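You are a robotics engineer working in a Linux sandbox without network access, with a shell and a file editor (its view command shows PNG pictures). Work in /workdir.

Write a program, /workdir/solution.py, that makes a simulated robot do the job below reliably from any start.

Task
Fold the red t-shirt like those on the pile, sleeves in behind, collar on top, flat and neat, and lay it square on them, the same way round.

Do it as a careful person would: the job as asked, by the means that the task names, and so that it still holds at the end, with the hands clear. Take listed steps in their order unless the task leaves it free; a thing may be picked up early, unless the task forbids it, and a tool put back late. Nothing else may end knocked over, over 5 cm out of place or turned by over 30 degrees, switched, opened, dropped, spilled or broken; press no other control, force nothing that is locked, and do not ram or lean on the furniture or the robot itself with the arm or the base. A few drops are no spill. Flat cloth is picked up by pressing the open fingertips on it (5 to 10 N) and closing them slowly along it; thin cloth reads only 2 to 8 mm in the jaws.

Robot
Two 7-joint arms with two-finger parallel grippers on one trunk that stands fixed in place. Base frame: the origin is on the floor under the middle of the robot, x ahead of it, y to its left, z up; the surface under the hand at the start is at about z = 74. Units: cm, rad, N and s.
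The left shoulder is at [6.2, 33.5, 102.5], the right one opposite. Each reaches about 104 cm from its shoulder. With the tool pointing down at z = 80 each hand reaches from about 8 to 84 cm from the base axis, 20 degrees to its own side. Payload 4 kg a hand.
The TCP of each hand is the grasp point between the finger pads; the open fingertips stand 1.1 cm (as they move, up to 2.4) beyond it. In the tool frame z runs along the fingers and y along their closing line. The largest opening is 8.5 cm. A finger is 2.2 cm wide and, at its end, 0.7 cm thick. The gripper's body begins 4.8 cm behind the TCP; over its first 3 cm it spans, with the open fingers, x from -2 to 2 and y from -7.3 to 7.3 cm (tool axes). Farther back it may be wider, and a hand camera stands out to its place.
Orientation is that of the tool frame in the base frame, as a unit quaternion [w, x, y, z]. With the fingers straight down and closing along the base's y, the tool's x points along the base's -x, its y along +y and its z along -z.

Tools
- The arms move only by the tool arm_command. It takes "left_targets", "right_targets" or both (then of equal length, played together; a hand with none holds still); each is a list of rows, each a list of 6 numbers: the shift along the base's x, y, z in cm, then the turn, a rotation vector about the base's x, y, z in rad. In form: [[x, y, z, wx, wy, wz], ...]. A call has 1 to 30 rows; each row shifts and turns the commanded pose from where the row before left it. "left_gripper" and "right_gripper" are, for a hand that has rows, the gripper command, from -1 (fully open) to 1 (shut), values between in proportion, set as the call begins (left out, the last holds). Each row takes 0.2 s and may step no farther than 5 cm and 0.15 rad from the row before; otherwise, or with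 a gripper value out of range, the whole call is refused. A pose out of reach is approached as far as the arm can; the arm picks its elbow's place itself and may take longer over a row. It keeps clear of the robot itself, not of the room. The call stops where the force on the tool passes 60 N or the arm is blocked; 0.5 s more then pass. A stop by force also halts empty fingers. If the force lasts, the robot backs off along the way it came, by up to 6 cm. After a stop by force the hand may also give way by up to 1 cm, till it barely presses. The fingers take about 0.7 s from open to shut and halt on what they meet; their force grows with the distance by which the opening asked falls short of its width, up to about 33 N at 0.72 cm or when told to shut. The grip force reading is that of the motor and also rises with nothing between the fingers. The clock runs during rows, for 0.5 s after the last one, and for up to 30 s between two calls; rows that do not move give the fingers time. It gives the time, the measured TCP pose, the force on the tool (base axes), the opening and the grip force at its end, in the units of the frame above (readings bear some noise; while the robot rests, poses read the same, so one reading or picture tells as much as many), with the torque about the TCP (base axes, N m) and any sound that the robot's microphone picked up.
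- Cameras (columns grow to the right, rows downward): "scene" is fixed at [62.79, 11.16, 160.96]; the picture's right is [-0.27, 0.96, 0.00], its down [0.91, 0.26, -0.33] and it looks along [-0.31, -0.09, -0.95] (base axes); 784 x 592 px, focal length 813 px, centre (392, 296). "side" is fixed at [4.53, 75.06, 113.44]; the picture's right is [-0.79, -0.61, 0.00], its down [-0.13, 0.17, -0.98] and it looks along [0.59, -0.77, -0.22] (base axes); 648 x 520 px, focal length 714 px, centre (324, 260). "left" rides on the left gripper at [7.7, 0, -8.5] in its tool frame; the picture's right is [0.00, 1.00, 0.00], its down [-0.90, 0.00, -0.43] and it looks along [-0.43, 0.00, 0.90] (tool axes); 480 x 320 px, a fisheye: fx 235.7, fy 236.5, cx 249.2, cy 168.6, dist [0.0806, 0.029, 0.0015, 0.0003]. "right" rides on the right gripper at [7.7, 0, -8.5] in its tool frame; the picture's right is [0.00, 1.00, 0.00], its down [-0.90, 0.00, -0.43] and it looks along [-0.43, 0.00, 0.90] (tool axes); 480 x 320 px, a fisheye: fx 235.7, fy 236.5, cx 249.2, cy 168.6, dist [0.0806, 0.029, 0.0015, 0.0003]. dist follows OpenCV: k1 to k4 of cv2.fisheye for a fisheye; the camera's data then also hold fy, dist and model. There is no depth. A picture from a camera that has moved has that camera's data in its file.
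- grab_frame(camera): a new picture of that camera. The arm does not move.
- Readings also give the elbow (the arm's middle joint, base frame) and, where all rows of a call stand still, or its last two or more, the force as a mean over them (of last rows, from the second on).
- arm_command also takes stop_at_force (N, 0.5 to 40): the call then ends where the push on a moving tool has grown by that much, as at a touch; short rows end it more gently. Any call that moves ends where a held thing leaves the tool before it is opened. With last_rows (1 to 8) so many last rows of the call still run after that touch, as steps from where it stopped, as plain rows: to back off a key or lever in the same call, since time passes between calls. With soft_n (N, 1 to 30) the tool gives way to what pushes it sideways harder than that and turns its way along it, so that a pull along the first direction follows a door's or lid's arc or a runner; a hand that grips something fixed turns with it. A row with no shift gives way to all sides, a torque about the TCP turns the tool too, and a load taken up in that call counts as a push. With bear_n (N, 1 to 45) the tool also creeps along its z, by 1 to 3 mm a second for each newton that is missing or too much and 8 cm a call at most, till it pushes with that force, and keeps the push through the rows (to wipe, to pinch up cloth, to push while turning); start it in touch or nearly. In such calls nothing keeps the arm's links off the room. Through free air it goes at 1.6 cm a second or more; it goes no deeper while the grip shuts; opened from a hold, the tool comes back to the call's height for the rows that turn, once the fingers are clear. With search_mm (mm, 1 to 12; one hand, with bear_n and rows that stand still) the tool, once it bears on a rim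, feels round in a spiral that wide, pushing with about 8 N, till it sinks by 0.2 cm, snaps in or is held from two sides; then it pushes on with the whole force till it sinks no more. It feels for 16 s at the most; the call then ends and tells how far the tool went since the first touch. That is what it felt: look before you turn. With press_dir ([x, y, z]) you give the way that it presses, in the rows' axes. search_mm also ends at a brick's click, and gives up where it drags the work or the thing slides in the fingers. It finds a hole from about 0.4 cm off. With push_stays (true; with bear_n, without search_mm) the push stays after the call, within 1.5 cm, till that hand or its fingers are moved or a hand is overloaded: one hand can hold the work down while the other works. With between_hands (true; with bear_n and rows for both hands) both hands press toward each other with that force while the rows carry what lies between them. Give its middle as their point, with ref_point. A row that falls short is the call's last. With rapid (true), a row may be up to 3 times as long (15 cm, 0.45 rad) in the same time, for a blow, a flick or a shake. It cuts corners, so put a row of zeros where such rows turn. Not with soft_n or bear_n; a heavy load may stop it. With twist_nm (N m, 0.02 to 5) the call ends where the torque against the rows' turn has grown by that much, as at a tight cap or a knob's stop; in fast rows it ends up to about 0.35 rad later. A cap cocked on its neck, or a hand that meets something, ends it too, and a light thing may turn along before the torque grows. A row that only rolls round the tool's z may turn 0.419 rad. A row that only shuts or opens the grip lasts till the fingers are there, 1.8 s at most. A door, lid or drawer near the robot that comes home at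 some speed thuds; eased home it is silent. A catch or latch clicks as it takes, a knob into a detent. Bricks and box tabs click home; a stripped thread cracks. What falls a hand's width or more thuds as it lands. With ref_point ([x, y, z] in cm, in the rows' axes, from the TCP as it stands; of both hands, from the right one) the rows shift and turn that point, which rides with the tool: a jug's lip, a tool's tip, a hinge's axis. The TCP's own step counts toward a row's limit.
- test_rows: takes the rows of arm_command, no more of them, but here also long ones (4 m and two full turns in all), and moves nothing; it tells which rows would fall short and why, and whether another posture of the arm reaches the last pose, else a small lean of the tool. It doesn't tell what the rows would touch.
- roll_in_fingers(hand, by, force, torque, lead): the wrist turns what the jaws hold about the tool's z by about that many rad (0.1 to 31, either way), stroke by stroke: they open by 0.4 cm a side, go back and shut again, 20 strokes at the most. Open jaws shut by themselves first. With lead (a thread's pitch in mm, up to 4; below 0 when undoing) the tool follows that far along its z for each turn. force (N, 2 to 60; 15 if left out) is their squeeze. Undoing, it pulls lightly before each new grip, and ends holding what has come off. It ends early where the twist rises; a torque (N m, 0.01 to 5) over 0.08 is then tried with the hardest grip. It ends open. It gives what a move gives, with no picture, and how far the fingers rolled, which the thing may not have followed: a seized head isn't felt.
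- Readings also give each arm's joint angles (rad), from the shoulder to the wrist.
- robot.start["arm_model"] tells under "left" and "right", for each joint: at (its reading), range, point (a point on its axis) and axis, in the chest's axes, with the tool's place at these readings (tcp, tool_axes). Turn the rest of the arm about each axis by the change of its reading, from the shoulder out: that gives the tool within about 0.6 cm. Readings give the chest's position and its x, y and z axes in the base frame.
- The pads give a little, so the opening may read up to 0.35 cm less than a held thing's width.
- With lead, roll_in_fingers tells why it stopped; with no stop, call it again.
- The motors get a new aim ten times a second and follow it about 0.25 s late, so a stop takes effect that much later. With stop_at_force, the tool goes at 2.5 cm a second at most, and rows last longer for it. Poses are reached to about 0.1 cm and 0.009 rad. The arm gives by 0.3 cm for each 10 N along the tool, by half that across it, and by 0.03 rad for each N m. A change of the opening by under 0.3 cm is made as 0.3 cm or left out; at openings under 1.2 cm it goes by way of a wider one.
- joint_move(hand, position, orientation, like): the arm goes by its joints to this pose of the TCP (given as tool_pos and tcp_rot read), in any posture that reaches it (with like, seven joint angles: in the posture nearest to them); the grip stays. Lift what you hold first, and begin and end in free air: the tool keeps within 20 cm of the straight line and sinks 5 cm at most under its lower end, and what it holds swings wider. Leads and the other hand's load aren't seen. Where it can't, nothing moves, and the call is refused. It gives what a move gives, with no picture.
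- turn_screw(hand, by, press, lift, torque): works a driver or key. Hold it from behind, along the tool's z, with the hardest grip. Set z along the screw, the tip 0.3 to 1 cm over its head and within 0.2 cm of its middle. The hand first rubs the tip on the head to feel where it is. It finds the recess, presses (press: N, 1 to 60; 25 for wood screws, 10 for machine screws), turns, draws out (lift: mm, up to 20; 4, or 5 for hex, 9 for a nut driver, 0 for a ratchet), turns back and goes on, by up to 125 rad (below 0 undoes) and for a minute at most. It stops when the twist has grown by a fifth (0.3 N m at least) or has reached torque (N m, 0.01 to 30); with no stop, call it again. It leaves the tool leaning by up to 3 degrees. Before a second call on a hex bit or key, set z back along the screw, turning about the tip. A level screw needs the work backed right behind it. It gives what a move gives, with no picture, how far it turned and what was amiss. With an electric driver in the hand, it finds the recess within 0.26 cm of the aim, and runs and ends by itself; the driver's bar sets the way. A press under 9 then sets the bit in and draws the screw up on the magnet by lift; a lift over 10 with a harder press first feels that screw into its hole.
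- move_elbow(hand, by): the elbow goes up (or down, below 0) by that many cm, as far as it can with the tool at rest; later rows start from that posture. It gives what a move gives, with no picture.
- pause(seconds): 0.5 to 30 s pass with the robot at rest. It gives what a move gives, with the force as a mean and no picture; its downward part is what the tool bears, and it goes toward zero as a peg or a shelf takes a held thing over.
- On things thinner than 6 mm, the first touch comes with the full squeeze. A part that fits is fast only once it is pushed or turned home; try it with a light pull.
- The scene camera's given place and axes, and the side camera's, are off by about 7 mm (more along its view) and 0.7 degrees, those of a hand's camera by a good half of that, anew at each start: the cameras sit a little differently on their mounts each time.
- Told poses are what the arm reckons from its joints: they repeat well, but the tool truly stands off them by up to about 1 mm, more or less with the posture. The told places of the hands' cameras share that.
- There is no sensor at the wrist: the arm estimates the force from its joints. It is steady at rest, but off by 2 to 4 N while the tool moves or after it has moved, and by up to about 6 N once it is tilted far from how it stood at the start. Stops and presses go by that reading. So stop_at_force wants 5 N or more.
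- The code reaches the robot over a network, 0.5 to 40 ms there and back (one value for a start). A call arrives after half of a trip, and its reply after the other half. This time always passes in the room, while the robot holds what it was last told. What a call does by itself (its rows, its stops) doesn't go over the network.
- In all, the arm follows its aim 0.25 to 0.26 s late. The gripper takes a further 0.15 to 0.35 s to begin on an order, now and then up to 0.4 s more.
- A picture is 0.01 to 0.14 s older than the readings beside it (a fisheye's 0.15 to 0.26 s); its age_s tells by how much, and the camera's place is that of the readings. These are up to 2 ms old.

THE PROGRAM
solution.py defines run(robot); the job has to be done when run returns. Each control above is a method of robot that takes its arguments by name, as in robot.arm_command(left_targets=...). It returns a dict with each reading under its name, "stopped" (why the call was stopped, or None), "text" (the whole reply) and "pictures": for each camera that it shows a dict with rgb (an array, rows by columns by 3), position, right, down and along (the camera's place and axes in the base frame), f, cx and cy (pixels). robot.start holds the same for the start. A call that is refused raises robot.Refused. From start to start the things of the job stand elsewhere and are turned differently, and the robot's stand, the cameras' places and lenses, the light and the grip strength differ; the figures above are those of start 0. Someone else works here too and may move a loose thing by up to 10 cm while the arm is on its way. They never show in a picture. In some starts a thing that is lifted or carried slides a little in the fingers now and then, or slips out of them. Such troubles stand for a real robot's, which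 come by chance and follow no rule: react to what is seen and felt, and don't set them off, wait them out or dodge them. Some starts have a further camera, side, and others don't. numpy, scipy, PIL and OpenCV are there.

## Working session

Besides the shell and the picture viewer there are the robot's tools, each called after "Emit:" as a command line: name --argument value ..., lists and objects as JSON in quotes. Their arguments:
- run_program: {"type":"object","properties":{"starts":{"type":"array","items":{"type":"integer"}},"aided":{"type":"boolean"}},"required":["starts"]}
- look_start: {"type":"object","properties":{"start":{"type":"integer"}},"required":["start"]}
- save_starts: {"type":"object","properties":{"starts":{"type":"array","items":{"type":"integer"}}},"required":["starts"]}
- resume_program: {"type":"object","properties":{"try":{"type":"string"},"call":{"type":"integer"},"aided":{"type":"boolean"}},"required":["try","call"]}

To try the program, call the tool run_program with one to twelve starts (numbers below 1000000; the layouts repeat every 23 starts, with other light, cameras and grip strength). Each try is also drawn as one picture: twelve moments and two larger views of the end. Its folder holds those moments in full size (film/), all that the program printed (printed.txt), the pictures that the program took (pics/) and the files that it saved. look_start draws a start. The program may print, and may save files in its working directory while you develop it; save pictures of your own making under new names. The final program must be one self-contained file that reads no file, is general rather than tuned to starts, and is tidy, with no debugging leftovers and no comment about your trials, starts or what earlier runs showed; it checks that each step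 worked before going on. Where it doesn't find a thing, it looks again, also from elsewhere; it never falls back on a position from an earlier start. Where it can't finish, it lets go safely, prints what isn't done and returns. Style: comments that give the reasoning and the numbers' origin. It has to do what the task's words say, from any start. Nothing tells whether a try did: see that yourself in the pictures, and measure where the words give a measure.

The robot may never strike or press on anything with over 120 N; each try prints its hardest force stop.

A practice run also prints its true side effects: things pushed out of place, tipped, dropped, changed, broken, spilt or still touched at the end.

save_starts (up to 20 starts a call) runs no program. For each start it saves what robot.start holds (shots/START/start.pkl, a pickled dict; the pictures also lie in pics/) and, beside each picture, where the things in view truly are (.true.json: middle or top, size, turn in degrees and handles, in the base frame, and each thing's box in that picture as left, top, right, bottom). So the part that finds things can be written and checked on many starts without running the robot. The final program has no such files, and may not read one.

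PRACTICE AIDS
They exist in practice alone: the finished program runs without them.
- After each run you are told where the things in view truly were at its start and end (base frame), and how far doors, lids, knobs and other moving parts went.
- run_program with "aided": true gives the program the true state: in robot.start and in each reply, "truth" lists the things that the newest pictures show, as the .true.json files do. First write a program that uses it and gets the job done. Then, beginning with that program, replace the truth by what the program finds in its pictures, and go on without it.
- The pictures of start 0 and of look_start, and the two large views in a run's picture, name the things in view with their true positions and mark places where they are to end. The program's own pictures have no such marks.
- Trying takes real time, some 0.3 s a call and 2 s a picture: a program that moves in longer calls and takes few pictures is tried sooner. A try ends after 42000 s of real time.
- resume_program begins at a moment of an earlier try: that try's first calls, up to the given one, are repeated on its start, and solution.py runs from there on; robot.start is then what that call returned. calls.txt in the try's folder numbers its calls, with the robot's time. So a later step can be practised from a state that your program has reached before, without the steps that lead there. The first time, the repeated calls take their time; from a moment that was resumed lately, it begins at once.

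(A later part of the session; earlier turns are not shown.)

```bash
cd /workdir; cat w/c_job.py
```

```text
# ---------------------------------------------------------------- the job

NEAR_END, FAR_END = (-6, 21), (-8, -17)     # of the drawn-out shirt, from the place where it is spread
PINCH_OPENING = 3.2     # gathers a ridge 1.5 cm high, which is enough to carry the shirt
LINE = 0.0
HEM_SLACK = 1.4
CUFF_SLACK = 0.5
CUFF_ARC = 0.7
WIPE = 2.5
SIDE_WIPE = 3.5
CREASE = 1.8
HALF_OPENING = 3.8
HALF_LEVEL = -0.2
HALF_ROLL = 0.05
HALF_SCOOP = 0.0
HALF_INSET = 0.7
FARTHEST = 100.5
HALF_ARC = 6.8
SIDE_ROLL = 0.28
SIDE_OPENING = 4.0
SCOOP = 0.4
PITCH = 0.2


class Job:
    def __init__(self, robot):
        self.arms = Arms(robot)
        self.table_z = TABLE_Z
        self.table = self.pile = self.pile_top = self.pile_tint = self.planner = None
        self.shirt = None       # its outline, as last seen
        self.place = None       # where it lies or is to be laid
        self.taken = []         # the sides that it has been taken by, in their order
        self.packet = None      # its box, once it is folded in half

    @property
    def folded(self):
        return self.taken[1:]

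    # ------------------------------------------------------------ looking

    def parked(self, hand):
        return in_air(hand, SHOULDER[hand][:2] + (43, 12 * SIDE[hand]), self.table_z + 22, 0)

    def eye(self, hand, xy, height, target, heading):
        """The pose at xy, or as near as the arm easily gets, whose camera shows the target."""
        pose = np.r_[xy, self.table_z + height, heading, 0, 0]
        for _ in range(80):
            ray = np.r_[target, self.table_z] - pose[:3] - tool_axes(pose) @ CAMERA
            # The middle of what the fingers leave free lies 0.12 rad behind their own direction.
            pose[4:] = unit(angle(ray)) * np.arctan2(length(ray[:2]), -ray[2]) + 0.12 * unit(heading)
            if cramp(hand, pose[:3], pose[4:]) > 0:
                pose[0] += 0.5
            elif stretch(hand, pose[:3], pose[4:]) > 70:
                pose[:2] -= 0.5 * unit(bearing(hand, pose))
        return pose

    def pictures(self, poses, hands=HANDS):
        """Goes to the poses and takes pictures; the last row lets the arms come to rest."""
        self.arms.move({hand: [pose, pose] for hand, pose in poses.items()})
        return [self.arms.picture(hand) for hand in hands]

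    def from_above(self, target, height, aheads, turns=(0,)):
        """Pictures by the nearer hand, centred so far ahead of the target, at headings so far from its arm's."""
        self.rise()
        hand, shots = nearer_hand(target), []
        for heading in bearing(hand, target) + np.array(turns):
            for ahead in aheads:
                centre = target + ahead * unit(heading)
                eye = self.eye(hand, centre - (CAMERA[0] + 0.3 * ahead) * unit(heading), height, centre, heading)
                shots += self.pictures({hand: eye, OTHER[hand]: self.parked(OTHER[hand])}, [hand])
        return shots

    def rise(self):
        """Lifts the empty hands clear of everything on the table."""
        aims = self.arms.aim
        low = [hand for hand in HANDS if aims[hand][2] < self.table_z + 12]
        if low:
            self.arms.move({h: [in_air(h, aims[h][:2], self.table_z + 14, aims[h][3], aims[h][4:])] for h in low})
        self.arms.untangle()
        self.arms.raise_elbows()

    def survey(self):
        """Looks over all that is in reach, more widely if need be. Returns the pile's rough place."""
        self.rise()
        shots, spots = [], {hand: np.array([38.0, 20 * SIDE[hand]]) for hand in HANDS}
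        for spread in (0.0, 0.7, -0.5):
            for far in (-8, 22, 62):
                shots += self.pictures({h: self.eye(h, xy, 38, xy + far * unit(spread * SIDE[h]), spread * SIDE[h])
                                        for h, xy in spots.items()})
            view = TopView(shots, (55, 0), 100, self.table_z, 0.5)
            shirt = view.red()
            if shirt is not None:
                self.table, pile = find_table_and_pile(view, shirt)
                if pile is not None:
                    self.shirt = shirt
                    return pile.middle
        raise Mishap("no red shirt or no pile in sight")

    def bare(self, points, pile):
        """How far the points lie from all that is not bare table."""
        return np.min([-self.table.distance(points), -self.shirt.depth(points), length(points - pile) - 16], 0)

    def feel_height(self, xy, start):
        """Touches what lies at xy, coming down from height start, and returns its height."""
        hand = nearer_hand(xy)
        low = on_cloth(hand, xy, self.table_z, bearing(hand, xy), 0)
        require(low is not None, "the pile is out of reach")
        over = in_air(hand, low[:2], start + 4, low[3])
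        low[4:] = over[4:]
        self.arms.move({hand: [over, raised(over, -4)], OTHER[hand]: [self.parked(OTHER[hand])] * 2}, opening=0)
        for _ in range(5):
            try:
                self.arms.move({hand: [raised(low, -2)]}, stop_at_force=7)
                break
            except Mishap:
                # The force reading is noisy. After a true touch the hand can't go 4 mm deeper.
                touch = self.arms.aim[hand]
                self.arms.move({hand: [raised(touch, -0.4)]})
                if self.arms.measured(hand, touch[3])[2] > touch[2] - 0.2:
                    self.arms.move({hand: [raised(touch, 3), in_air(hand, touch[:2], self.table_z + 18, touch[3])]},
                                   opening=PINCH_OPENING)
                    return touch[2] - 1.1 * np.sin(length(touch[4:]))
        raise Mishap("felt nothing where the pictures show a surface")

    def calibrate(self, pile):
        """Finds how the hand cameras sit on their mounts, from pictures at three headings."""
        shots = []
        for heading, x in ((1.4, 54), (0, 46), (0, 68), (-1.4, 54)):
            shots += self.pictures({h: self.eye(h, (50, 20 * side), 32, (x, 14 * side), heading * side)
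                                    for h, side in SIDE.items()})
        xy = lattice(np.arange(28, 90, 0.25), np.arange(-55, 55, 0.25))
        points = np.dstack([xy, np.full(xy.shape[:2], self.table_z)])
        for hand, error in mount_errors(shots, points, self.bare(xy, pile) > 4, 0.25).items():
            self.arms.mount[hand] += error

    def like_pile(self, rgb):
        return np.clip(1.5 - length(chroma(rgb) - self.pile_tint) / 0.28, 0, 1)

    def look_at_pile(self, near):
        """Finds the pile's top shirt. Pictures from opposite sides cancel what error the camera still has."""
        for height in (29, 40):
            # The shirt's outline lies about 1 cm under its top.
            view = TopView(self.from_above(near, height, (-4, 4), (1.4, -1.4)), near, 30, self.pile_top - 1)
            if self.pile is None:
                middle = length(view.xy - near) < 4
                self.pile_tint = np.median(np.vstack([chroma(rgb)[middle & (w > 0)] for rgb, w in view.layers]), 0)
            shape = view.shape(view.merged(self.like_pile) > 0.5, thinnest=0.6)
            if shape is not None and shape.whole():
                # While a sleeve hides a part of the pile, the earlier measure is the better one.
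                if self.pile is None or shape.area > 0.9 * self.pile.area:
                    self.pile = Folded(shape)
                    self.planner = Planner(self.table, self.pile)
                return
            near = near if shape is None else shape.middle
        raise Mishap("the pile is not in full view")

    def look_at_shirt(self, near, level=0.4, spread=11):
        """Looks till the shirt's whole outline, `level` over the table, is seen. From 38 cm up,
        a picture spans 42 cm; `spread` is how far the pictures lie to either side of the middle."""
        for _ in range(3):
            shots = self.from_above(near, 38, sorted({-spread, spread}))
            shirt = TopView(shots, near, 42, self.table_z + level).red()
            if shirt is not None and shirt.whole():
                self.shirt = shirt
                return shirt
            if shirt is None:
                self.survey()
            near, spread = (shirt or self.shirt).middle, spread + 5
        raise Mishap("the shirt is not in full view")

    def get_bearings(self):
        near = self.survey()
        spots = lattice(np.arange(30, 70, 2), np.arange(-50, 50, 2)).reshape(-1, 2)
        reach = np.min([length(spots - SHOULDER[hand][:2]) for hand in HANDS], 0)
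        spot = spots[np.argmax(np.minimum(self.bare(spots, near), 12) - np.abs(reach - 50) / 10)]
        self.table_z = self.feel_height(spot, self.table_z + 4)
        self.pile_top = self.feel_height(near, self.table_z + 12)
        require(self.pile_top > self.table_z + 1, "the pile is not where it was seen")
        self.calibrate(near)
        self.look_at_pile(near)

    # ------------------------------------------------------------ handling cloth

    def check_unmoved(self, hand, point):
        """A last look from close by: the cloth round the point must lie as the shirt was seen."""
        view = TopView([self.arms.picture(hand)], point, 6, self.shirt.view.z)
        seen = (view.weight > 0) & (length(view.xy - point) < 5.5)
        depth = self.shirt.depth(view.xy)
        wrong = np.where(view.merged(redness) > 0.5, depth < -1.5, depth > 1.5)
        if wrong[seen].sum() > 0.15 * seen.sum():
            raise Missed("the shirt has been moved")

    def pinch(self, grips, opening=PINCH_OPENING, roll=0.0, apart=0.0, scoop=0.0, level=0.0, later=None):
        """Pinches the cloth at {hand: (point, direction of the closing line)}, `level` over the table.

        At an edge that direction points inward, and `roll` brings the outer finger down to the
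        table while the inner one stands on the cloth. With scoop = 1 only the outer one travels.
        `apart` leans the hands away from each other, and `later` is {hand: the turn that follows}.
        """
        poses, shifts, middle = {}, {}, np.mean([xy for xy, _ in grips.values()], 0)
        for hand, (xy, inward) in grips.items():
            lean = roll * unit(inward) + apart * unit(angle(middle - xy))
            heading = facing_out(hand, xy, inward + np.pi / 2, later[hand] if later else 0)
            poses[hand] = on_cloth(hand, xy, self.table_z + level, heading, opening, lean)
            shifts[hand] = opening / 2 * np.r_[scoop * unit(inward), -0.5 * np.sin(roll), 0, 0, 0]
            require(poses[hand] is not None, "the cloth is out of reach")
            require(level > 1 or self.pile.distance(xy) > 2.5, "the cloth lies too near the pile")
        self.arms.move({h: [in_air(h, pose[:2], pose[2] + 10, pose[3], pose[4:])] for h, pose in poses.items()},
                       opening=opening)
        self.arms.raise_elbows()
        for hand, (xy, _) in grips.items():
            self.check_unmoved(hand, xy)
        # At table height the tips press 5 to 10 N through the cloth; each mm deeper adds 3 N.
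        for deeper in (0.0, 0.2, 0.4):
            self.arms.move({h: [raised(pose, up) for up in (2.5, 0.6, -deeper)] for h, pose in poses.items()})
            shares = (0.4, 0.8, 1, 1, 1) if scoop else (0,)
            self.arms.move({h: [self.arms.aim[h] + share * shifts[h] for share in shares] for h in poses}, opening=0)
            poses = {h: pose for h, pose in poses.items() if not self.arms.holds_firmly(h)}
            if not poses:
                return
            self.arms.move({h: [raised(pose, 2.5)] for h, pose in poses.items()}, opening=opening + 0.8)
        raise Missed("the fingers got no cloth")

    def tip_grip(self, tip, by=2.0):
        """A pinch whose ridge points at a tip of the shirt."""
        point, inward = self.shirt.inside_of(tip, by)
        return point, inward + np.pi / 2

    def edge_grip(self, start, outward, inset=0.5):
        """A pinch of the edge that a ray from start meets: of the fingers' 3.2 cm, 1.1 lie beside it."""
        return self.shirt.edge(start, unit(outward)) - inset * unit(outward), outward + np.pi

    def lead(self, paths):
        """Moves hands that hold cloth. A leaning hand ends higher: its lower finger must not scrape."""
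        self.arms.move({h: path[:-1] + [raised(path[-1], 1.2 * np.sin(length(path[-1][4:])))] for h, path in paths.items()})
        for hand in paths:
            require(self.arms.holds(hand), "the %s hand lost the cloth" % hand)

    def course(self, stations, leans=None):
        """The paths of both hands through stations (frame, span, height over the table). They
        stand side by side in each frame and turn with it, so the cloth is not twisted.
        `leans` is {hand: its lean, in the frame's axes}."""
        aims, paths = self.arms.aim, {hand: [] for hand in HANDS}
        start = here = np.r_[self.between(), length(aims[LEFT][:2] - aims[RIGHT][:2]), aims[LEFT][2], aims[RIGHT][2]]
        for frame, span, height in stations:
            there = np.r_[frame[:2], here[2] + wrap(frame[2] - here[2]), span, [self.table_z + height] * 2]
            change = there - here
            far = np.hypot(length(change[:2]) + abs(change[2]) * span / 2, np.abs(change[4:]).max())
            for state in np.linspace(here, there, int(far / 4.3) + 2)[1:]:
                for hand, z in zip(HANDS, state[4:]):
                    outward = SIDE[hand] * unit(state[2] + np.pi / 2)
                    lean = placed((0, 0, state[2]), leans[hand] if leans else (0, 0))
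                    paths[hand].append(in_air(hand, state[:2] + state[3] / 2 * outward, z, aims[hand][3] + state[2] - start[2], lean))
            here = there
        return paths

    def between(self):
        """The frame midway between the hands, with the left hand to its left."""
        left, right = (self.arms.aim[hand][:2] for hand in HANDS)
        return np.r_[(left + right) / 2, angle(left - right) - np.pi / 2]

    def span(self):
        return length(self.arms.aim[LEFT][:3] - self.arms.aim[RIGHT][:3])

    def toward(self, frame, share):
        """A frame part of the way from between the hands to another one."""
        here = self.between()
        return here + share * np.r_[frame[:2] - here[:2], wrap(frame[2] - here[2])]

    def let_go(self, hands=HANDS):
        aims = self.arms.aim
        self.arms.move({h: [in_air(h, aims[h][:2], aims[h][2] + up, aims[h][3], aims[h][4:]) for up in (0, 3, 12)]
                        for h in hands}, opening=PINCH_OPENING + 0.5)

    def wipe_off(self, ways, far):
        """Opens the fingers and slides them on along {hand: direction} before they lift, so that
        the rear finger strokes down the edge that the pinch has turned up."""
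        aims = self.arms.aim
        self.arms.move({h: [aims[h]] for h in ways}, opening=3.0)
        self.arms.move({h: [in_air(h, aims[h][:2] + on * far * unit(way), aims[h][2] + up, aims[h][3], aims[h][4:])
                            for on, up in ((0.45, 0), (1, 0.4), (1.1, 4), (0.8, 11))] for h, way in ways.items()})
< truncated lines 284-425 >
... 1) + side_by_side(p, -28, 13.5, 44) + least(self.planner.side_costs(p, []))
            + self.planner.crowding(p, mirrored([(-10, 21), (-HALF - 7, 8)]), 9))
        corners = shared_out(hem)
        along = angle(corners[LEFT] - corners[RIGHT])
        self.pinch({hand: (self.shirt.inside_of(corner, 2.4)[0], along) for hand, corner in corners.items()},
                   later=dict.fromkeys(HANDS, 0.6 * wrap(self.place[2] + np.pi / 2 - along)))
        span = self.span() + np.clip((27 - self.span()) / 2, 0, 1)
        top, low, end = (ahead_of(self.place, u) for u in (-28, 16.5, 20))
        self.lead(self.course([(self.toward(top, 0.02), span - 0.5, 3), (self.toward(top, 0.5), span - 0.5, 30),
                               (top, span, 44), (low, span, 3.5), (end, span, 1.2)]))
        self.let_go()

    def locate(self):
        """Finds the shirt's place from its hem, its neck and its sides. Returns the mean misfit."""
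        shirt, parts = self.look_at_shirt(self.place[:2], 0.7 if self.folded else 0.4), []
        for side in (1, -1):
            wide = self.pile.wide / 2 + 0.2 if side in self.folded else SHIRT_WIDTH / 2
            own = [[(HALF, 0), (HALF, wide - 1)], [(1.2 - HALF, 6.4), (-HALF, 5.3), (1.1 - HALF, 0)]]
            if side not in self.folded:
                own += [[(HALF, wide), (-2, wide)], [(3.7 - HALF, 12), (1.2 - HALF, 6.4)]]
            elif len(self.folded) == 2:
                own += [[(HALF, wide), (3 - HALF, wide)]]
            parts += [along_line(np.array(part) * (1, side), 1.0) for part in own]
        self.place, misfit = shirt.fit(np.vstack(parts), np.r_[shirt.middle, self.place[2]], 6, 0.25)
        return misfit

    def edge_at(self, u, side):
        """How far the shirt reaches to one side of its axis, at u."""
        middle = placed(self.place, (u, 0))
        return length(self.shirt.edge(middle, unit(self.place[2] + side * np.pi / 2)) - middle)

    def side_tips(self, side):
        """The hem's corner and the sleeve's tip on one side."""
        own = seen_from(self.place, self.shirt.outline)
        return self.shirt.outline[[np.argmax(own @ (1, side)), np.argmax(np.where(own[:, 0] < 0, own @ (-0.4, side), -99))]]

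    def neckline(self):
        """How clearly a close look shows the front's deep neckline: 6 or more on the front, 4.5 at most on the back."""
        neck = placed(self.place, (3 - HALF, 0))
        view = TopView(self.from_above(neck, 12, (0,)), neck, 13, self.table_z + 0.4, 0.1)
        return find_neck(view, ahead_of(self.place, -HALF) + (0, 0, np.pi))[1]

    def turn_over(self):
        """Takes the shirt by one side and lays it on its other face. Returns the hem."""
        tips = min((shared_out(self.side_tips(side)) for side in (1, -1)), key=strain_at)
        hands = np.r_[tips[LEFT], angle(tips[LEFT] - tips[RIGHT]) - np.pi / 2]
        self.lay_again(tips, int(np.sign(seen_from(hands, self.place[:2])[0])))
        hem = find_hem(self.shirt)
        require(hem is not None, "the hem did not come free")
        return hem

    def lay_flat(self, hem):
        """Lays the shirt flat on its face."""
        self.taken = []
        for _ in range(4):
            self.lay_by_hem(hem)
            misfit = self.locate()
            # A pleat along the body takes up at least 3 cm of its width.
            if misfit > 0.9 or min(self.edge_at(u, 1) + self.edge_at(u, -1) for u in (18, 12, 6, 0)) < SHIRT_WIDTH - 3.5:
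                hem = [self.side_tips(side)[0] for side in (1, -1)]
            elif self.neckline() > 5.2:
                hem = self.turn_over()
            else:
                return
        raise Mishap("the shirt does not lie flat")

    def check_shirt(self):
        """Finds the shirt's place. It must lie straight, and what is folded in must have stayed so."""
        require(self.locate() < 0.9, "the shirt lies askew")
        for side in self.folded:
            edges = np.array([self.edge_at(u, side) for u in (19, 10, 0, -10, -16)]) - self.pile.wide / 2
            require(-2 < edges.min() and edges.max() < 3.2, "a side fold is not straight")

    # ------------------------------------------------------------ folding

    def drag(self, way, far):
        """Slides the shirt along the table by what the hands hold."""
        paths = {}
        for hand, pose in self.arms.aim.items():
            # A hand that ends at the pile goes over it. Lifting takes up cloth, about a quarter of the height.
            over = self.pile_top - self.table_z + 0.5 if self.pile.distance(pose[:2] + far * unit(way)) < 5 else 0
            paths[hand] = [in_air(hand, pose[:2] + share * (far - over / 4) * unit(way), pose[2] + 1.5 + over, pose[3], pose[4:])
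                           for share in (0, 0.5, 1)]
        self.lead(paths)
        self.place = self.place + np.r_[far * unit(way), 0]

    def fold_over(self, ends, arcs, fullness):
        """Swings each hand to its end pose over an arc that stands so high over the table.
        The lower `fullness` is, the more steeply the arc rises and falls."""
        paths = {hand: [] for hand in ends}
        for hand, end in ends.items():
            start = self.arms.aim[hand]
            for turn in np.linspace(0, np.pi, 7)[1:]:
                pose = start + (end - start) * (1 - np.cos(turn)) / 2
                z = max(pose[2], self.table_z + 1.2 + arcs[hand] * abs(np.sin(turn)) ** fullness)
                paths[hand].append(in_air(hand, pose[:2], z, pose[3], pose[4:]))
        self.lead(paths)

    def take_side(self):
        """Takes a cuff and a hem corner and draws the shirt that way, which unrolls the other sleeve.
        From the second time on, the side in hand is then folded in."""
        side, draw, at_cuff = cheapest(self.planner.side_costs(self.place[None], self.taken))
        place, outward = self.place, self.place[2] + side * np.pi / 2
        grips = {at_cuff: self.edge_grip(placed(place, (CUFF_AT, side * 13)), outward - side * CUFF_SLANT),
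                 OTHER[at_cuff]: self.edge_grip(self.side_tips(side)[0] - 2.2 * (unit(place[2]) + unit(outward)), outward)}
        # In a fold the slanting cuff comes to lie in its mirror image, and its hand has to turn with it.
        turns = {at_cuff: 2 * side * CUFF_SLANT if self.taken else 0, OTHER[at_cuff]: 0}
        self.pinch(grips, roll=0.08, level=-0.05, later={hand: turn / 2 for hand, turn in turns.items()})
        if draw:
            self.drag(outward, draw)
        if self.taken:
            # What the inner finger stood on goes to its mirror image.
            held = {hand: seen_from(place, xy + PINCH_OPENING / 2 * unit(inward)) for hand, (xy, inward) in grips.items()}
            self.fold_side(side, held, turns)
        self.wipe_off({hand: inward + (turns[hand] if self.taken else np.pi) for hand, (_, inward) in grips.items()},
                      SIDE_WIPE if self.taken else WIPE)
        self.taken.append(side)

    def fold_side(self, side, held, turns):
        """Lays the points (u, v) in hand over onto the shirt's back, leaving it as wide as the pile."""
        line, ends, arcs = self.pile.wide / 2 + LINE, {}, {}
        for hand, (u, v) in held.items():
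            # The fold's bend uses up a little cloth. The second sleeve comes to lie on the first one.
            slack, height = (HEM_SLACK, 1.4) if u > 0 else (CUFF_SLACK, 2.0 if self.folded else 1.3)
            target = placed(self.place, (u, side * (2 * line + slack) - v))
            ends[hand] = in_air(hand, target, self.table_z + height, self.arms.aim[hand][3] + turns[hand])
            arcs[hand] = 0.5 + CUFF_ARC * (abs(v) - line)
        self.fold_over(ends, arcs, 0.8)

    def fold_in_half(self):
        """Lays the shoulders on the hem, leaving the shirt as long as the pile."""
        place, crease, ends = self.place, self.pile.long + CREASE - HALF, {}
        pull = cheapest(self.planner.half_costs(place[None]))
        grips = {hand: self.edge_grip(placed(place, (-16, side * (self.edge_at(-16, side) - 1.6))), place[2] + np.pi, HALF_INSET)
                 for hand, side in SIDE.items()}
        # Where the halves will be taken, their side edges have to lie on each other.
        upper, lower = ((self.edge_at(u, 1) - self.edge_at(u, -1)) / 2 for u in (-12, 16))
        # The hands are only 15 cm apart: they lean away from each other, and turn their cameras outward if they can.
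        self.pinch(grips, HALF_OPENING, roll=HALF_ROLL, apart=0.2, scoop=HALF_SCOOP, level=HALF_LEVEL,
                   later={hand: -1.6 * side for hand, side in SIDE.items()})
        if pull:
            self.drag(place[2] + np.pi, pull)
        for hand, (xy, _) in grips.items():
            pose, apart = self.arms.aim[hand], -0.2 * SIDE[hand] * unit(place[2] + np.pi / 2)
            # What the inner finger stood on goes to its mirror image.
            travel = 2 * (crease - seen_from(place, xy)[0]) - (1 + HALF_SCOOP) * HALF_OPENING / 2
            end = in_air(hand, placed(np.r_[pose[:2], place[2]], (travel, np.clip(lower - upper, -1, 1))), self.table_z + 2.4, pose[3], apart)
            # Under a hand that leans forward the cloth has to bend back, which takes up 1.5 cm per rad.
            ends[hand] = in_air(hand, end[:2] - 1.5 * (end[4:] @ unit(place[2])) * unit(place[2]), end[2], end[3], apart)
        self.fold_over(ends, dict.fromkeys(HANDS, HALF_ARC), 0.5)
        self.wipe_off(dict.fromkeys(HANDS, place[2]), WIPE)
        self.place = ahead_of(self.place, crease + self.pile.long / 2 + 1)

    def check_folded(self, place):
        """Finds the folded shirt's box near a place. It must be square, and of the pile's size."""
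        own = seen_from(place, self.shirt.outline)
        guess = np.r_[placed(place, (own.min(0) + own.max(0)) / 2), place[2]]
        place, misfit = self.shirt.fit(folded_outline(*np.ptp(own, axis=0)), guess, 2, 0.15)
        self.packet = Box(place, *np.ptp(seen_from(place, self.shirt.outline), axis=0))
        require(misfit < 0.55, "the folded shirt is not square")
        # The pile's rounded edges make its box read 1 cm small.
        off = np.array([self.packet.long - self.pile.long, self.packet.wide - self.pile.wide]) - 1
        require(np.abs(off).max() < 2.2, "the folded shirt is not of the pile's size")

    def check_packet(self):
        """Looks at the pile, which may have been moved, and at the folded shirt, which is widest 1.5 cm up."""
        self.look_at_pile(self.pile.place[:2])
        self.look_at_shirt(self.place[:2], 1.5, spread=0)
        self.check_folded(self.place)

    def lay_on_pile(self):
        """Takes both halves by their side edges, just behind the hem, and lays them on the pile fold first."""
        place, long, top, target, grips = self.packet.place, self.packet.long, self.pile_top - self.table_z, self.pile.place, {}
        # The lower half is what the upper one and the fold's bend (1.3 cm) leave of the shirt.
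        hang = SHIRT_LENGTH - self.pile.long - CREASE - 1.3 - 2.8
        for hand, side in SIDE.items():
            # A hand that has the pile at the end of its reach takes hold nearer to the fold.
            us = np.arange(hang - long / 2, -1, -0.25)
            arms = placed(target, [(u, side * (self.packet.wide / 2 - 1.5)) for u in us]) - SHOULDER[hand][:2]
            best = np.argmin(np.maximum(length(arms), FARTHEST + 0.5))
            target = target - np.r_[np.clip(length(arms[best]) - FARTHEST, 0, 1.2) * unit(angle(arms[best])), 0]
            grips[hand] = self.edge_grip(placed(place, (us[best], 0)), place[2] + side * np.pi / 2, SIDE_OPENING / 2 - 0.7)
        self.pinch(grips, SIDE_OPENING, roll=SIDE_ROLL, scoop=SCOOP, level=-0.35,
                   later=dict.fromkeys(HANDS, 0.7 * wrap(target[2] - place[2])))
        held, span = self.between(), self.span() + 0.8
        leans = {hand: seen_from(held * (0, 0, 1), self.arms.aim[hand][4:] + PITCH * unit(place[2])) for hand in HANDS}

        def carry(to, *stations):
            """Through stations (how far short of the place `to`, height)."""
            frames = [np.r_[placed(to, seen_from(place, held[:2]) - (back, 0)), to[2] + held[2] - place[2]] for back, _ in stations]
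            self.lead(self.course([(frame, span, z) for frame, (_, z) in zip(frames, stations)], leans))

        carry(place, (0.3, 3), (0.25 * hang, 0.7 * hang), (0.5 * hang, top + hang + 2))
        carry(target, (0.75 * hang, top + hang + 2))
        # The fold touches down first and is dragged into place. The last stretch is straight
        # down, with the collar's end tipped up, or that end would be rolled under.
        carry(target, (0.72 * hang, top + hang - 1), (0.35 * hang, top + 0.6 * hang), (3, top + 7), (0.2, top + 4.5), (0.1, top + 1.4))
        self.wipe_off({hand: target[2] + side * np.pi / 2 for hand, side in SIDE.items()}, WIPE)

    def check_result(self):
        """The shirt must cover the pile, with each of its edges near the pile's."""
        pile = self.pile
        view = TopView(self.from_above(pile.place[:2], 34, (-4, 4), (1.4, -1.4)), pile.place[:2], 30, self.pile_top + 1.5)
        shirt = view.red()
        require(shirt is not None and shirt.whole(), "the shirt is not on the pile")
        self.shirt = shirt
        self.check_folded(pile.place)
        own = seen_from(pile.place, shirt.outline)
        beyond = np.array([-own.min(0), own.max(0)]) - (pile.long / 2 + 0.5, pile.wide / 2 + 0.5)
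        require(np.abs(beyond).max() < 2.2, "the shirt does not lie square on the pile")
        require(view.shape(view.merged(self.like_pile) > 0.5, thinnest=1.5) is None, "the pile is not covered")

    def persist(self, check, step):
        """Looks, and does a step; again if the fingers did not find the cloth."""
        for _ in range(3):
            check()
            try:
                return step()
            except Missed:
                self.put_down()
        raise Mishap("the fingers keep missing the cloth")

    def attempt(self):
        if self.pile is None:
            self.get_bearings()
        if self.place is None:
            self.look_at_shirt(self.shirt.middle)
            tip = self.outermost_tip()
        else:
            tip = self.shake_out()
        hem = self.open_out(tip)
        self.look_at_pile(self.pile.place[:2])
        self.lay_flat(hem)
        for step in [self.take_side] * len(DRAWS) + [self.fold_in_half]:
            self.persist(self.check_shirt, step)
        self.persist(self.check_packet, self.lay_on_pile)
        self.check_result()


ATTEMPTS = 6


def run(robot):
    job = Job(robot)
    for _ in range(ATTEMPTS):
        try:
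            job.attempt()
            print("Done: the red shirt lies folded on the pile.")
            break
        except Mishap as mishap:
            print("Not done yet:", mishap)
        finally:
            job.put_down()
    else:
        print("Giving up: the red shirt does not lie folded neatly on the pile.")
```

```bash
cd /workdir; sed -n 280,430p w/c_job.py
```

```text
        aims = self.arms.aim
        self.arms.move({h: [aims[h]] for h in ways}, opening=3.0)
        self.arms.move({h: [in_air(h, aims[h][:2] + on * far * unit(way), aims[h][2] + up, aims[h][3], aims[h][4:])
                            for on, up in ((0.45, 0), (1, 0.4), (1.1, 4), (0.8, 11))] for h, way in ways.items()})

    def put_down(self):
        """Whatever went wrong: lays what hangs from the hands on the free table, and lets go."""
        aims = self.arms.aim
        laden = [hand for hand in HANDS if self.arms.holds(hand) and aims[hand][2] > self.table_z + 8]
        empty = [hand for hand in HANDS if hand not in laden]
        if empty:
            with suppress(Mishap):
                self.let_go(empty)
                self.arms.move({hand: [self.parked(hand)] for hand in empty})
        if laden:
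            shift = self.place[:2] - np.mean([aims[hand][:2] for hand in laden], 0)
            with suppress(Mishap):
                self.arms.move({h: [in_air(h, aims[h][:2] + shift, z, aims[h][3]) for z in (aims[h][2], self.table_z + 6)]
                                for h in laden})
            with suppress(Mishap):
                self.let_go(laden)

    # ------------------------------------------------------------ opening the heap

    def outermost_tip(self):
        """The corner that sticks out most; of about equal ones the nearest to the pile, so that the
        shirt is drawn away from it."""
        corners = self.shirt.outline[self.shirt.corners(0.4)]
        require(len(corners), "the shirt shows no corner")
        out = length(corners - self.shirt.middle) - 100 * (self.pile.distance(corners) < 3)
        corners = corners[out > out.max() - 1.5]
        return corners[np.argmin(self.pile.distance(corners))]

    def draw_out(self, point, closing, level=0.0):
        """Lifts the shirt by one point and draws it out along the table, to the left. Returns the hand."""
        # The left hand pinches surely as far as 92 cm from its shoulder, if the right one is not in the way.
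        left = length(point - SHOULDER[LEFT][:2]) < 92 and length(point - self.parked(RIGHT)[:2]) > 20
        hand, idle = (LEFT, RIGHT) if left else (RIGHT, LEFT)
        waiting = posture(idle, self.parked(idle)[None, :2], 22)
        # Hanging by a corner the shirt is up to 47 cm long.
        swing = [((-6, -22), 47), ((-6, 14), 10)]
        self.place = self.planner.best_place(
            [(-19, -20), (18, -23), (19, 23), (-16, 20)],
            lambda p: side_by_side(p, 16, 20) + side_by_side(p, -7, 17) + side_by_side(p, -19, 20, 36)
            + strain({LEFT: posture(LEFT, placed(p, (15, 21))), RIGHT: posture(RIGHT, placed(p, (-14, -10)))})
            + sum(strain({hand: posture(hand, placed(p, at), z), idle: waiting}) for at, z in swing + [(NEAR_END, 2)]))
        self.arms.move({idle: [self.parked(idle)]})
        self.pinch({hand: (point, closing)}, level=level)
        stops = [(point, 22 + 3 * level)] + [(placed(self.place, at), z) for at, z in swing]
        headings = np.linspace(self.arms.aim[hand][3], self.place[2], 3)
        path = [in_air(hand, xy, self.table_z + z, heading) for (xy, z), heading in zip(stops, headings)]
        self.lead({hand: [raised(self.arms.aim[hand], 3)] + path})
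        return hand

    def leave_drawn(self, hand):
        """Lays down the end that the shirt was drawn out by, and looks."""
        self.lead({hand: [in_air(hand, placed(self.place, NEAR_END), self.table_z + 1.5, self.place[2])]})
        self.let_go([hand])
        self.look_at_shirt(placed(self.place, (-7, 2)))

    def farthest_from(self, at):
        """The drawn-out shirt's tip that lies farthest from a point (u, v)."""
        return self.shirt.outline[np.argmax(length(self.shirt.outline - placed(self.place, at)))]

    def shake_out(self):
        """Undoes what folds a failed attempt has left, on the table or on the pile. Returns the
        point that hung lowest, which is a corner of the shirt."""
        high = self.pile_top - self.table_z
        shirt = self.look_at_shirt(self.shirt.middle, high)
        xy = shirt.view.xy.reshape(-1, 2)
        overlap = np.minimum(shirt.depth(xy), -self.pile.distance(xy))
        if overlap.max() > 4:
            point = xy[np.argmax(overlap)]
            hand = self.draw_out(point, bearing(nearer_hand(point), point) + np.pi / 2, high + 0.5)
        else:
            self.look_at_shirt(shirt.middle)
            hand = self.draw_out(*self.tip_grip(self.outermost_tip()))
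        self.leave_drawn(hand)
        self.look_at_pile(self.pile.place[:2])
        return self.farthest_from(NEAR_END)

    def take_ends(self, tip):
        """Draws the shirt out by a tip. The left hand then holds that, and the right one the far end."""
        hand, grips = self.draw_out(*self.tip_grip(tip, 2.2)), {}
        if hand == LEFT:
            held, end = placed(self.place, [NEAR_END, FAR_END])
            out = bearing(RIGHT, end)
            shots = self.pictures({LEFT: in_air(LEFT, held, self.table_z + 10, self.place[2]),
                                   RIGHT: self.eye(RIGHT, end - 7 * unit(out), 24, end, out)}, [RIGHT])
            shirt = TopView(shots, end, 26, self.table_z + 0.4).red()
            require(shirt is not None, "the shirt's far end is not in sight")
            self.shirt = shirt
        else:
            self.leave_drawn(RIGHT)
            grips[LEFT] = self.tip_grip(self.farthest_from(FAR_END))
        self.pinch({**grips, RIGHT: self.tip_grip(self.farthest_from(NEAR_END))})

    def lay_by_corners(self, way):
        """Lifts the shirt by the two corners in hand and lays it down away from the robot (way 1)
        or toward it (-1). Returns where the corners were let go."""
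        span = min(self.span() + 0.5, 41)
        top, low, end = (ahead_of(self.place, way * u) for u in (-19, 11, 16))
        self.lead(self.course([(self.toward(top, 0.3), span - 2, 18), (top, span, 36), (low, span, 6), (end, span, 1.5)]))
        held = {hand: self.arms.aim[hand][:2] for hand in HANDS}
        self.let_go()
        self.look_at_shirt(self.place[:2])
        return held

    def lay_again(self, tips, way):
        """Takes the shirt by {hand: corner} and lays it down anew."""
        self.place = self.planner.best_place(
            [(-16 * way, -16), (18 * way, -24), (18 * way, 24), (-16 * way, 19)],
            lambda p: side_by_side(p, 16 * way, 20) + side_by_side(p, -12 * way, 14) + side_by_side(p, -19 * way, 20, 36))
        self.pinch({hand: self.tip_grip(point) for hand, point in tips.items()})
        return self.lay_by_corners(way)

    def open_out(self, tip):
        """Spreads the shirt by two of its corners till its hem lies free, and returns the hem."""
        self.take_ends(tip)
        held = self.lay_by_corners(1)
        hem = find_hem(self.shirt, self.place[2])
        for _ in range(2):
            if hem is not None:
                break
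            # The hands had opposite corners. The left one keeps its own, and the right one takes
            # the corner that hung lowest: held by two neighbours the shirt hangs spread.
            corners = self.shirt.outline[self.shirt.corners()]
            fresh = corners[np.min([length(corners - point) for point in held.values()], 0) > 10]
            require(len(fresh), "the shirt shows no free corner")
            low = np.abs(seen_from(self.place, fresh)[:, 0] - seen_from(self.place, held[LEFT])[0])
            tips = {LEFT: corners[np.argmin(length(corners - held[LEFT]))],
                    RIGHT: fresh[np.argmax(low + 0.5 * length(fresh - held[LEFT]))]}
            require(strain_at(tips) < 60, "the shirt's corners are out of reach")
            held = self.lay_again(tips, -1)
            hem = find_hem(self.shirt, self.place[2] + np.pi)
        require(hem is not None, "the hem did not come free")
        return hem

    # ------------------------------------------------------------ laying flat

    def lay_by_hem(self, hem):
        """Hangs the shirt by its hem and lays it away from the robot. Its collar is dragged the
        last 8 cm, which pulls it smooth."""
        self.place = self.planner.best_place(
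            mirrored([(HALF + 2, 15.5), (-15, 15.5), (-HALF - 2, 7)]),
            lambda p: side_by_side(p, 20, 13.5, 1) + side_by_side(p, -28, 13.5, 44) + least(self.planner.side_costs(p, []))
            + self.planner.crowding(p, mirrored([(-10, 21), (-HALF - 7, 8)]), 9))
        corners = shared_out(hem)
        along = angle(corners[LEFT] - corners[RIGHT])
        self.pinch({hand: (self.shirt.inside_of(corner, 2.4)[0], along) for hand, corner in corners.items()},
                   later=dict.fromkeys(HANDS, 0.6 * wrap(self.place[2] + np.pi / 2 - along)))
```

```bash
cd /workdir; cat w/a_motion.py
```

```text
"""Folds the red t-shirt and lays it on the pile.

The heap is drawn out and spread by its corners till the hem lies free. Hung by the hem, the shirt
is laid flat on its face. Both sides are folded onto its back and the shoulders onto the hem, and
both hands carry it to the pile. Lengths are in cm, angles in rad.
"""
from contextlib import suppress
from functools import cache
from itertools import product

import cv2
import numpy as np
from scipy import ndimage
from scipy.spatial.transform import Rotation

LEFT, RIGHT = "left", "right"
HANDS = (LEFT, RIGHT)
SIDE = {LEFT: 1, RIGHT: -1}
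OTHER = {LEFT: RIGHT, RIGHT: LEFT}
UP = np.array([0.0, 0.0, 1.0])


class Mishap(Exception):
    """A step did not work as planned; the job starts again from a fresh look."""


class Missed(Mishap):
    """The cloth was not where the fingers went for it; the step can be tried again."""


def require(condition, otherwise):
    if not condition:
        raise Mishap(otherwise)


# ---------------------------------------------------------------- plane geometry

def unit(a):
    return np.stack([np.cos(a), np.sin(a)], -1)


def angle(v):
    v = np.asarray(v)
    return np.arctan2(v[..., 1], v[..., 0])


def wrap(a):
    return (a + np.pi) % (2 * np.pi) - np.pi


def length(v):
    return np.linalg.norm(v, axis=-1)


def placed(place, points):
    """Points (u ahead, v to the left) of the frame place = (x, y, turn), in the base frame."""
    place, points = np.asarray(place, float), np.asarray(points, float)
    ahead, left = unit(place[..., 2]), unit(place[..., 2] + np.pi / 2)
    return place[..., :2] + points[..., :1] * ahead + points[..., 1:] * left


def seen_from(place, points):
    """The inverse of placed."""
    d = np.asarray(points, float) - place[:2]
    return np.stack([d @ unit(place[2]), d @ unit(place[2] + np.pi / 2)], -1)


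def ahead_of(place, by):
    return place + np.r_[by * unit(place[2]), 0]


def lattice(us, vs):
    return np.stack(np.meshgrid(us, vs, indexing="ij"), -1)


def along_line(points, step):
    """Evenly spaced points along a polyline."""
    points = np.asarray(points, float)
    run = np.r_[0, np.cumsum(length(np.diff(points, axis=0)))]
    at = np.arange(0, run[-1], step)
    return np.stack([np.interp(at, run, column) for column in points.T], -1)


# ---------------------------------------------------------------- the arms
# A pose is (x, y, z, heading, lean x, lean y): the place of the shut fingertips, the compass
# direction of the camera's side of the hand, and how far the fingers point away from straight down.

SHOULDER = {hand: np.array([6.2, 33.4 * SIDE[hand], 102.5]) for hand in HANDS}
UPPER_ARM, FOREARM, HAND_LENGTH = 42.1, 31.45, 33.35    # from the joints of the arm model
FULL_STRETCH = 71.0                                     # shoulder to wrist; the elbow is straight at 73.5
TIP = 2.4                                               # shut fingertips beyond the TCP
CAMERA = np.array([7.7, 0.0, -8.5 - TIP])               # from the fingertips, in tool axes
WIDE_OPEN = 8.5


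def tool_axes(pose):
    c, s = unit(pose[3])
    straight_down = np.array([[c, s, 0], [s, -c, 0], [0, 0, -1.0]])
    return Rotation.from_rotvec([pose[5], -pose[4], 0]).as_matrix() @ straight_down


def bearing(hand, point):
    return angle(np.asarray(point)[..., :2] - SHOULDER[hand][:2])


def raised(pose, by):
    return pose + np.array([0, 0, by, 0, 0, 0])


def nearer_hand(point):
    return min(HANDS, key=lambda hand: length(point - SHOULDER[hand][:2]))


def wrist(point, lean):
    tilt = length(lean)[..., None]
    return point - HAND_LENGTH * np.concatenate([lean * np.sinc(tilt / np.pi), -np.cos(tilt)], -1)


def stretch(hand, point, lean):
    return length(wrist(point, lean) - SHOULDER[hand])


def cramp(hand, point, lean):
    """How far the wrist is too near. The elbow shuts at 30 cm, and an upright upper arm makes
    the shoulder spin round: the wrist keeps 7.5 cm more than a forearm from that elbow."""
    arm = wrist(point, lean) - SHOULDER[hand]
    return np.maximum(np.maximum(33 - length(arm), FOREARM + 7.5 - length(arm - UPPER_ARM * UP)), 0)


def elbow(hand, joint):
    """The elbow's place for a wrist at `joint`: up, in the upright plane through shoulder and wrist."""
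    reach = length(joint - SHOULDER[hand])[..., None]
    arm = (joint - SHOULDER[hand]) / reach
    above = UP - arm * arm[..., 2:]
    rise = np.arccos(np.minimum((reach ** 2 + UPPER_ARM ** 2 - FOREARM ** 2) / (2 * reach * UPPER_ARM), 1))
    return SHOULDER[hand] + UPPER_ARM * (np.cos(rise) * arm + np.sin(rise) * above / length(above)[..., None])


def in_air(hand, xy, z, heading, lean=(0.0, 0.0)):
    """The pose at a point with the given lean, changed along the arm as little as the arm allows."""
    point, extra = np.r_[xy, z], np.arange(-0.9, 1.8, 0.01)
    # At the very end of its reach the hand has to point along the arm.
    leans = np.clip(2 - extra / 0.6, 0, 1)[:, None] * lean + extra[:, None] * unit(bearing(hand, xy))
    need, joint = stretch(hand, point, leans), wrist(point, leans)
    bend = np.arccos(np.clip(((joint - elbow(hand, joint)) * (point - joint)).sum(1) / FOREARM / HAND_LENGTH, -1, 1))
    # The wrist bends by 2.04 rad at most.
    beyond = np.maximum(need - max(69.0, need.min() + 0.6), 0) + cramp(hand, point, leans) + 200 * np.maximum(bend - 1.97, 0)
    return np.r_[point, heading, leans[np.argmin(beyond + np.abs(extra))]]


def facing_out(hand, xy, heading, later=0.0):
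    """Of the two headings along a line, the one that points away from the shoulder halfway
    through a later turn of the wrist."""
    out = bearing(hand, xy) - later / 2
    return out + (heading - out + np.pi / 2) % np.pi - np.pi / 2


def on_cloth(hand, xy, z, heading, opening, lean=np.zeros(2)):
    """The pose that sets the open fingers down at height z, or None if out of reach.

    To reach farther the hand adds to the given lean only square to its closing line, which keeps
    both tips at their heights; where that is not enough, its heading gives way toward the arm's.
    """
    pitch, roll = lean @ unit(heading), lean @ unit(heading + np.pi / 2)
    short = np.interp(opening, [0, 2, 4, 6, 8.5], [0, 0.05, 0.23, 0.55, 1.3])    # open fingers are shorter
    z += (opening / 2 + 0.35) * abs(np.sin(roll)) - short
    off = heading - bearing(hand, xy)
    way = 1 if abs(off) < np.pi / 2 else -1
    for share, most in ((0, 0.6), (0.25, 0.6), (0.5, 0.6), (0.75, 0.7), (1, 1.1)):
        turned = heading - share * ((off + np.pi / 2) % np.pi - np.pi / 2)
        # Leaning back by over 0.6 rad would bring the camera down on the table.
        for tilt in way * np.arange(way * pitch, most if way > 0 else 0.6, 0.02):
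            # A leaning finger, 2.2 cm wide, stands on one corner.
            point = np.r_[xy + 0.5 * np.clip(4 * tilt, -1, 1) * unit(turned), z + 1.1 * abs(np.sin(tilt))]
            lean = tilt * unit(turned) + roll * unit(turned + np.pi / 2)
            if max(stretch(hand, point + dz * UP, lean) for dz in (0, 2.5)) < FULL_STRETCH:
                return np.r_[point, turned, lean]
    return None


class Arms:
    """Moves the hands through poses and keeps track of where they were sent."""

    def __init__(self, robot):
        self.robot, self.reading = robot, robot.start
        self.aim = {hand: self.unwound(hand) for hand in HANDS}
        self.mount = {hand: np.zeros(6) for hand in HANDS}

    def call(self, control, **arguments):
        try:
            self.reading = control(**arguments)
        except self.robot.Refused as refusal:
            raise Mishap("a move was refused: %s" % refusal) from None

    def unwound(self, hand):
        """The measured pose; the last joint tells which way round its heading is wound."""
        wound = -SIDE[hand] * self.reading[hand + "_joint angles"][6]
        return self.measured(hand, bearing(hand, self.reading[hand + "_tool_pos"]) + wound)

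    def untangle(self):
        """An arm whose shoulder is turned round backward soon meets its limits: turn it forward."""
        for hand in HANDS:
            if abs(self.reading[hand + "_joint angles"][0]) > 1.5:
                pose = np.r_[SHOULDER[hand] + (40, 0, 4), 0, 0, 0]
                turn = np.roll(Rotation.from_matrix(tool_axes(pose)).as_quat(), 1)
                self.call(self.robot.joint_move, hand=hand, position=(pose[:3] + TIP * UP).tolist(),
                          orientation=turn.tolist(), like=[0, 0.35, 0, 1.45, 0, 1.4, 0])
                self.aim[hand] = self.unwound(hand)

    def raise_elbows(self):
        """Over many moves an elbow drifts sideways, toward the other arm or a wall: bring it back up."""
        for hand in HANDS:
            pose = self.aim[hand]
            square = unit(bearing(hand, wrist(pose[:3], pose[4:])) + np.pi / 2)
            if abs((self.reading[hand + "_elbow"] - SHOULDER[hand])[:2] @ square) > 12:
                self.call(self.robot.move_elbow, hand=hand, by=30)

    def measured(self, hand, heading):
        axes = Rotation.from_quat(np.roll(self.reading[hand + "_tcp_rot"], -1)).as_matrix()
        fingers = axes[:, 2]
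        lean = unit(angle(fingers)) * np.arccos(np.clip(-fingers[2], -1, 1))
        upright = Rotation.from_rotvec([-lean[1], lean[0], 0]).apply(axes[:, 0])
        tip = self.reading[hand + "_tool_pos"] + TIP * fingers
        return np.r_[tip, heading + wrap(angle(upright) - heading), lean]

    def opening(self, hand):
        return self.reading[hand + "_gripper_width"]

    def holds(self, hand):
        """Shut fingers read 0 when empty, and from 0.07 to 1 with cloth between them."""
        return 0.03 < self.opening(hand) < 1.8

    def holds_firmly(self, hand):
        """Fingers that stall on under 2 mm of cloth before their force has built up lose it."""
        return self.holds(hand) and (self.opening(hand) > 0.2 or self.reading[hand + "_gripper_force"] > 8)

    @staticmethod
    def rows(start, end, count):
        poses = np.linspace(start, end, count + 1)
        axes = np.array([tool_axes(pose) for pose in poses])
        shifts = np.diff(poses[:, :3] - TIP * axes[:, :, 2], axis=0)
        turns = Rotation.from_matrix(axes[1:] @ axes[:-1].transpose(0, 2, 1)).as_rotvec()
        return np.hstack([shifts, turns])

    def move(self, paths, opening=None, **options):
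        """Takes each hand through its list of poses, all in step; opening is set at the start."""
        rows, sent = {hand: [] for hand in paths}, {hand: [self.aim[hand]] for hand in paths}
        for poses in zip(*paths.values()):
            count = 1
            while True:
                leg = {h: self.rows(sent[h][-1], pose, count) for h, pose in zip(paths, poses)}
                every = np.vstack(list(leg.values()))
                excess = max(length(every[:, :3]).max() / 4.95, length(every[:, 3:]).max() / 0.148)
                if excess <= 1:
                    break
                count = max(count + 1, int(count * excess))
            for hand, pose in zip(paths, poses):
                rows[hand] += leg[hand].tolist()
                sent[hand] += list(np.linspace(sent[hand][-1], pose, count + 1)[1:])
        total = len(sent[hand]) - 1
        if opening is not None:
            options.update({hand + "_gripper": 1 - 2 * opening / WIDE_OPEN for hand in paths})
        for first in range(0, total, 30):
            last = min(first + 30, total)
            targets = {hand + "_targets": rows[hand][first:last] for hand in paths}
            self.call(self.robot.arm_command, **targets, **options)
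            trouble = self.reading["stopped"] or ("out of reach" in self.reading["text"] and "out of reach")
            for hand in paths:
                goal = sent[hand][last]
                reached = self.measured(hand, (sent[hand][first][3] + goal[3]) / 2)
                if length(reached[:3] - goal[:3]) > 2:
                    trouble = trouble or "the %s hand fell short" % hand
            for hand in paths:
                passed = np.array(sent[hand][first:last + 1])
                nearest = passed[np.argmin(length(passed[:, :3] - self.reading[hand + "_tool_pos"]))]
                self.aim[hand] = self.measured(hand, nearest[3]) if trouble else passed[-1]
            require(not trouble, trouble)

    def picture(self, hand):
        """A picture by this hand's camera, with balls that cover the other arm."""
        shot = dict(self.robot.grab_frame(camera=hand)["pictures"][hand], hand=hand)
        pose = self.aim[OTHER[hand]]
        axes = tool_axes(pose)
        limb = [pose[:3] - 4 * axes[:, 2], pose[:3] - HAND_LENGTH * axes[:, 2],
                self.reading[OTHER[hand] + "_elbow"], SHOULDER[OTHER[hand]]]
        shot["balls"] = [(point, 7.5) for point in along_line(limb, 7)] + [(pose[:3] + axes @ CAMERA, 5)]
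        return remounted(shot, self.mount[hand])
```

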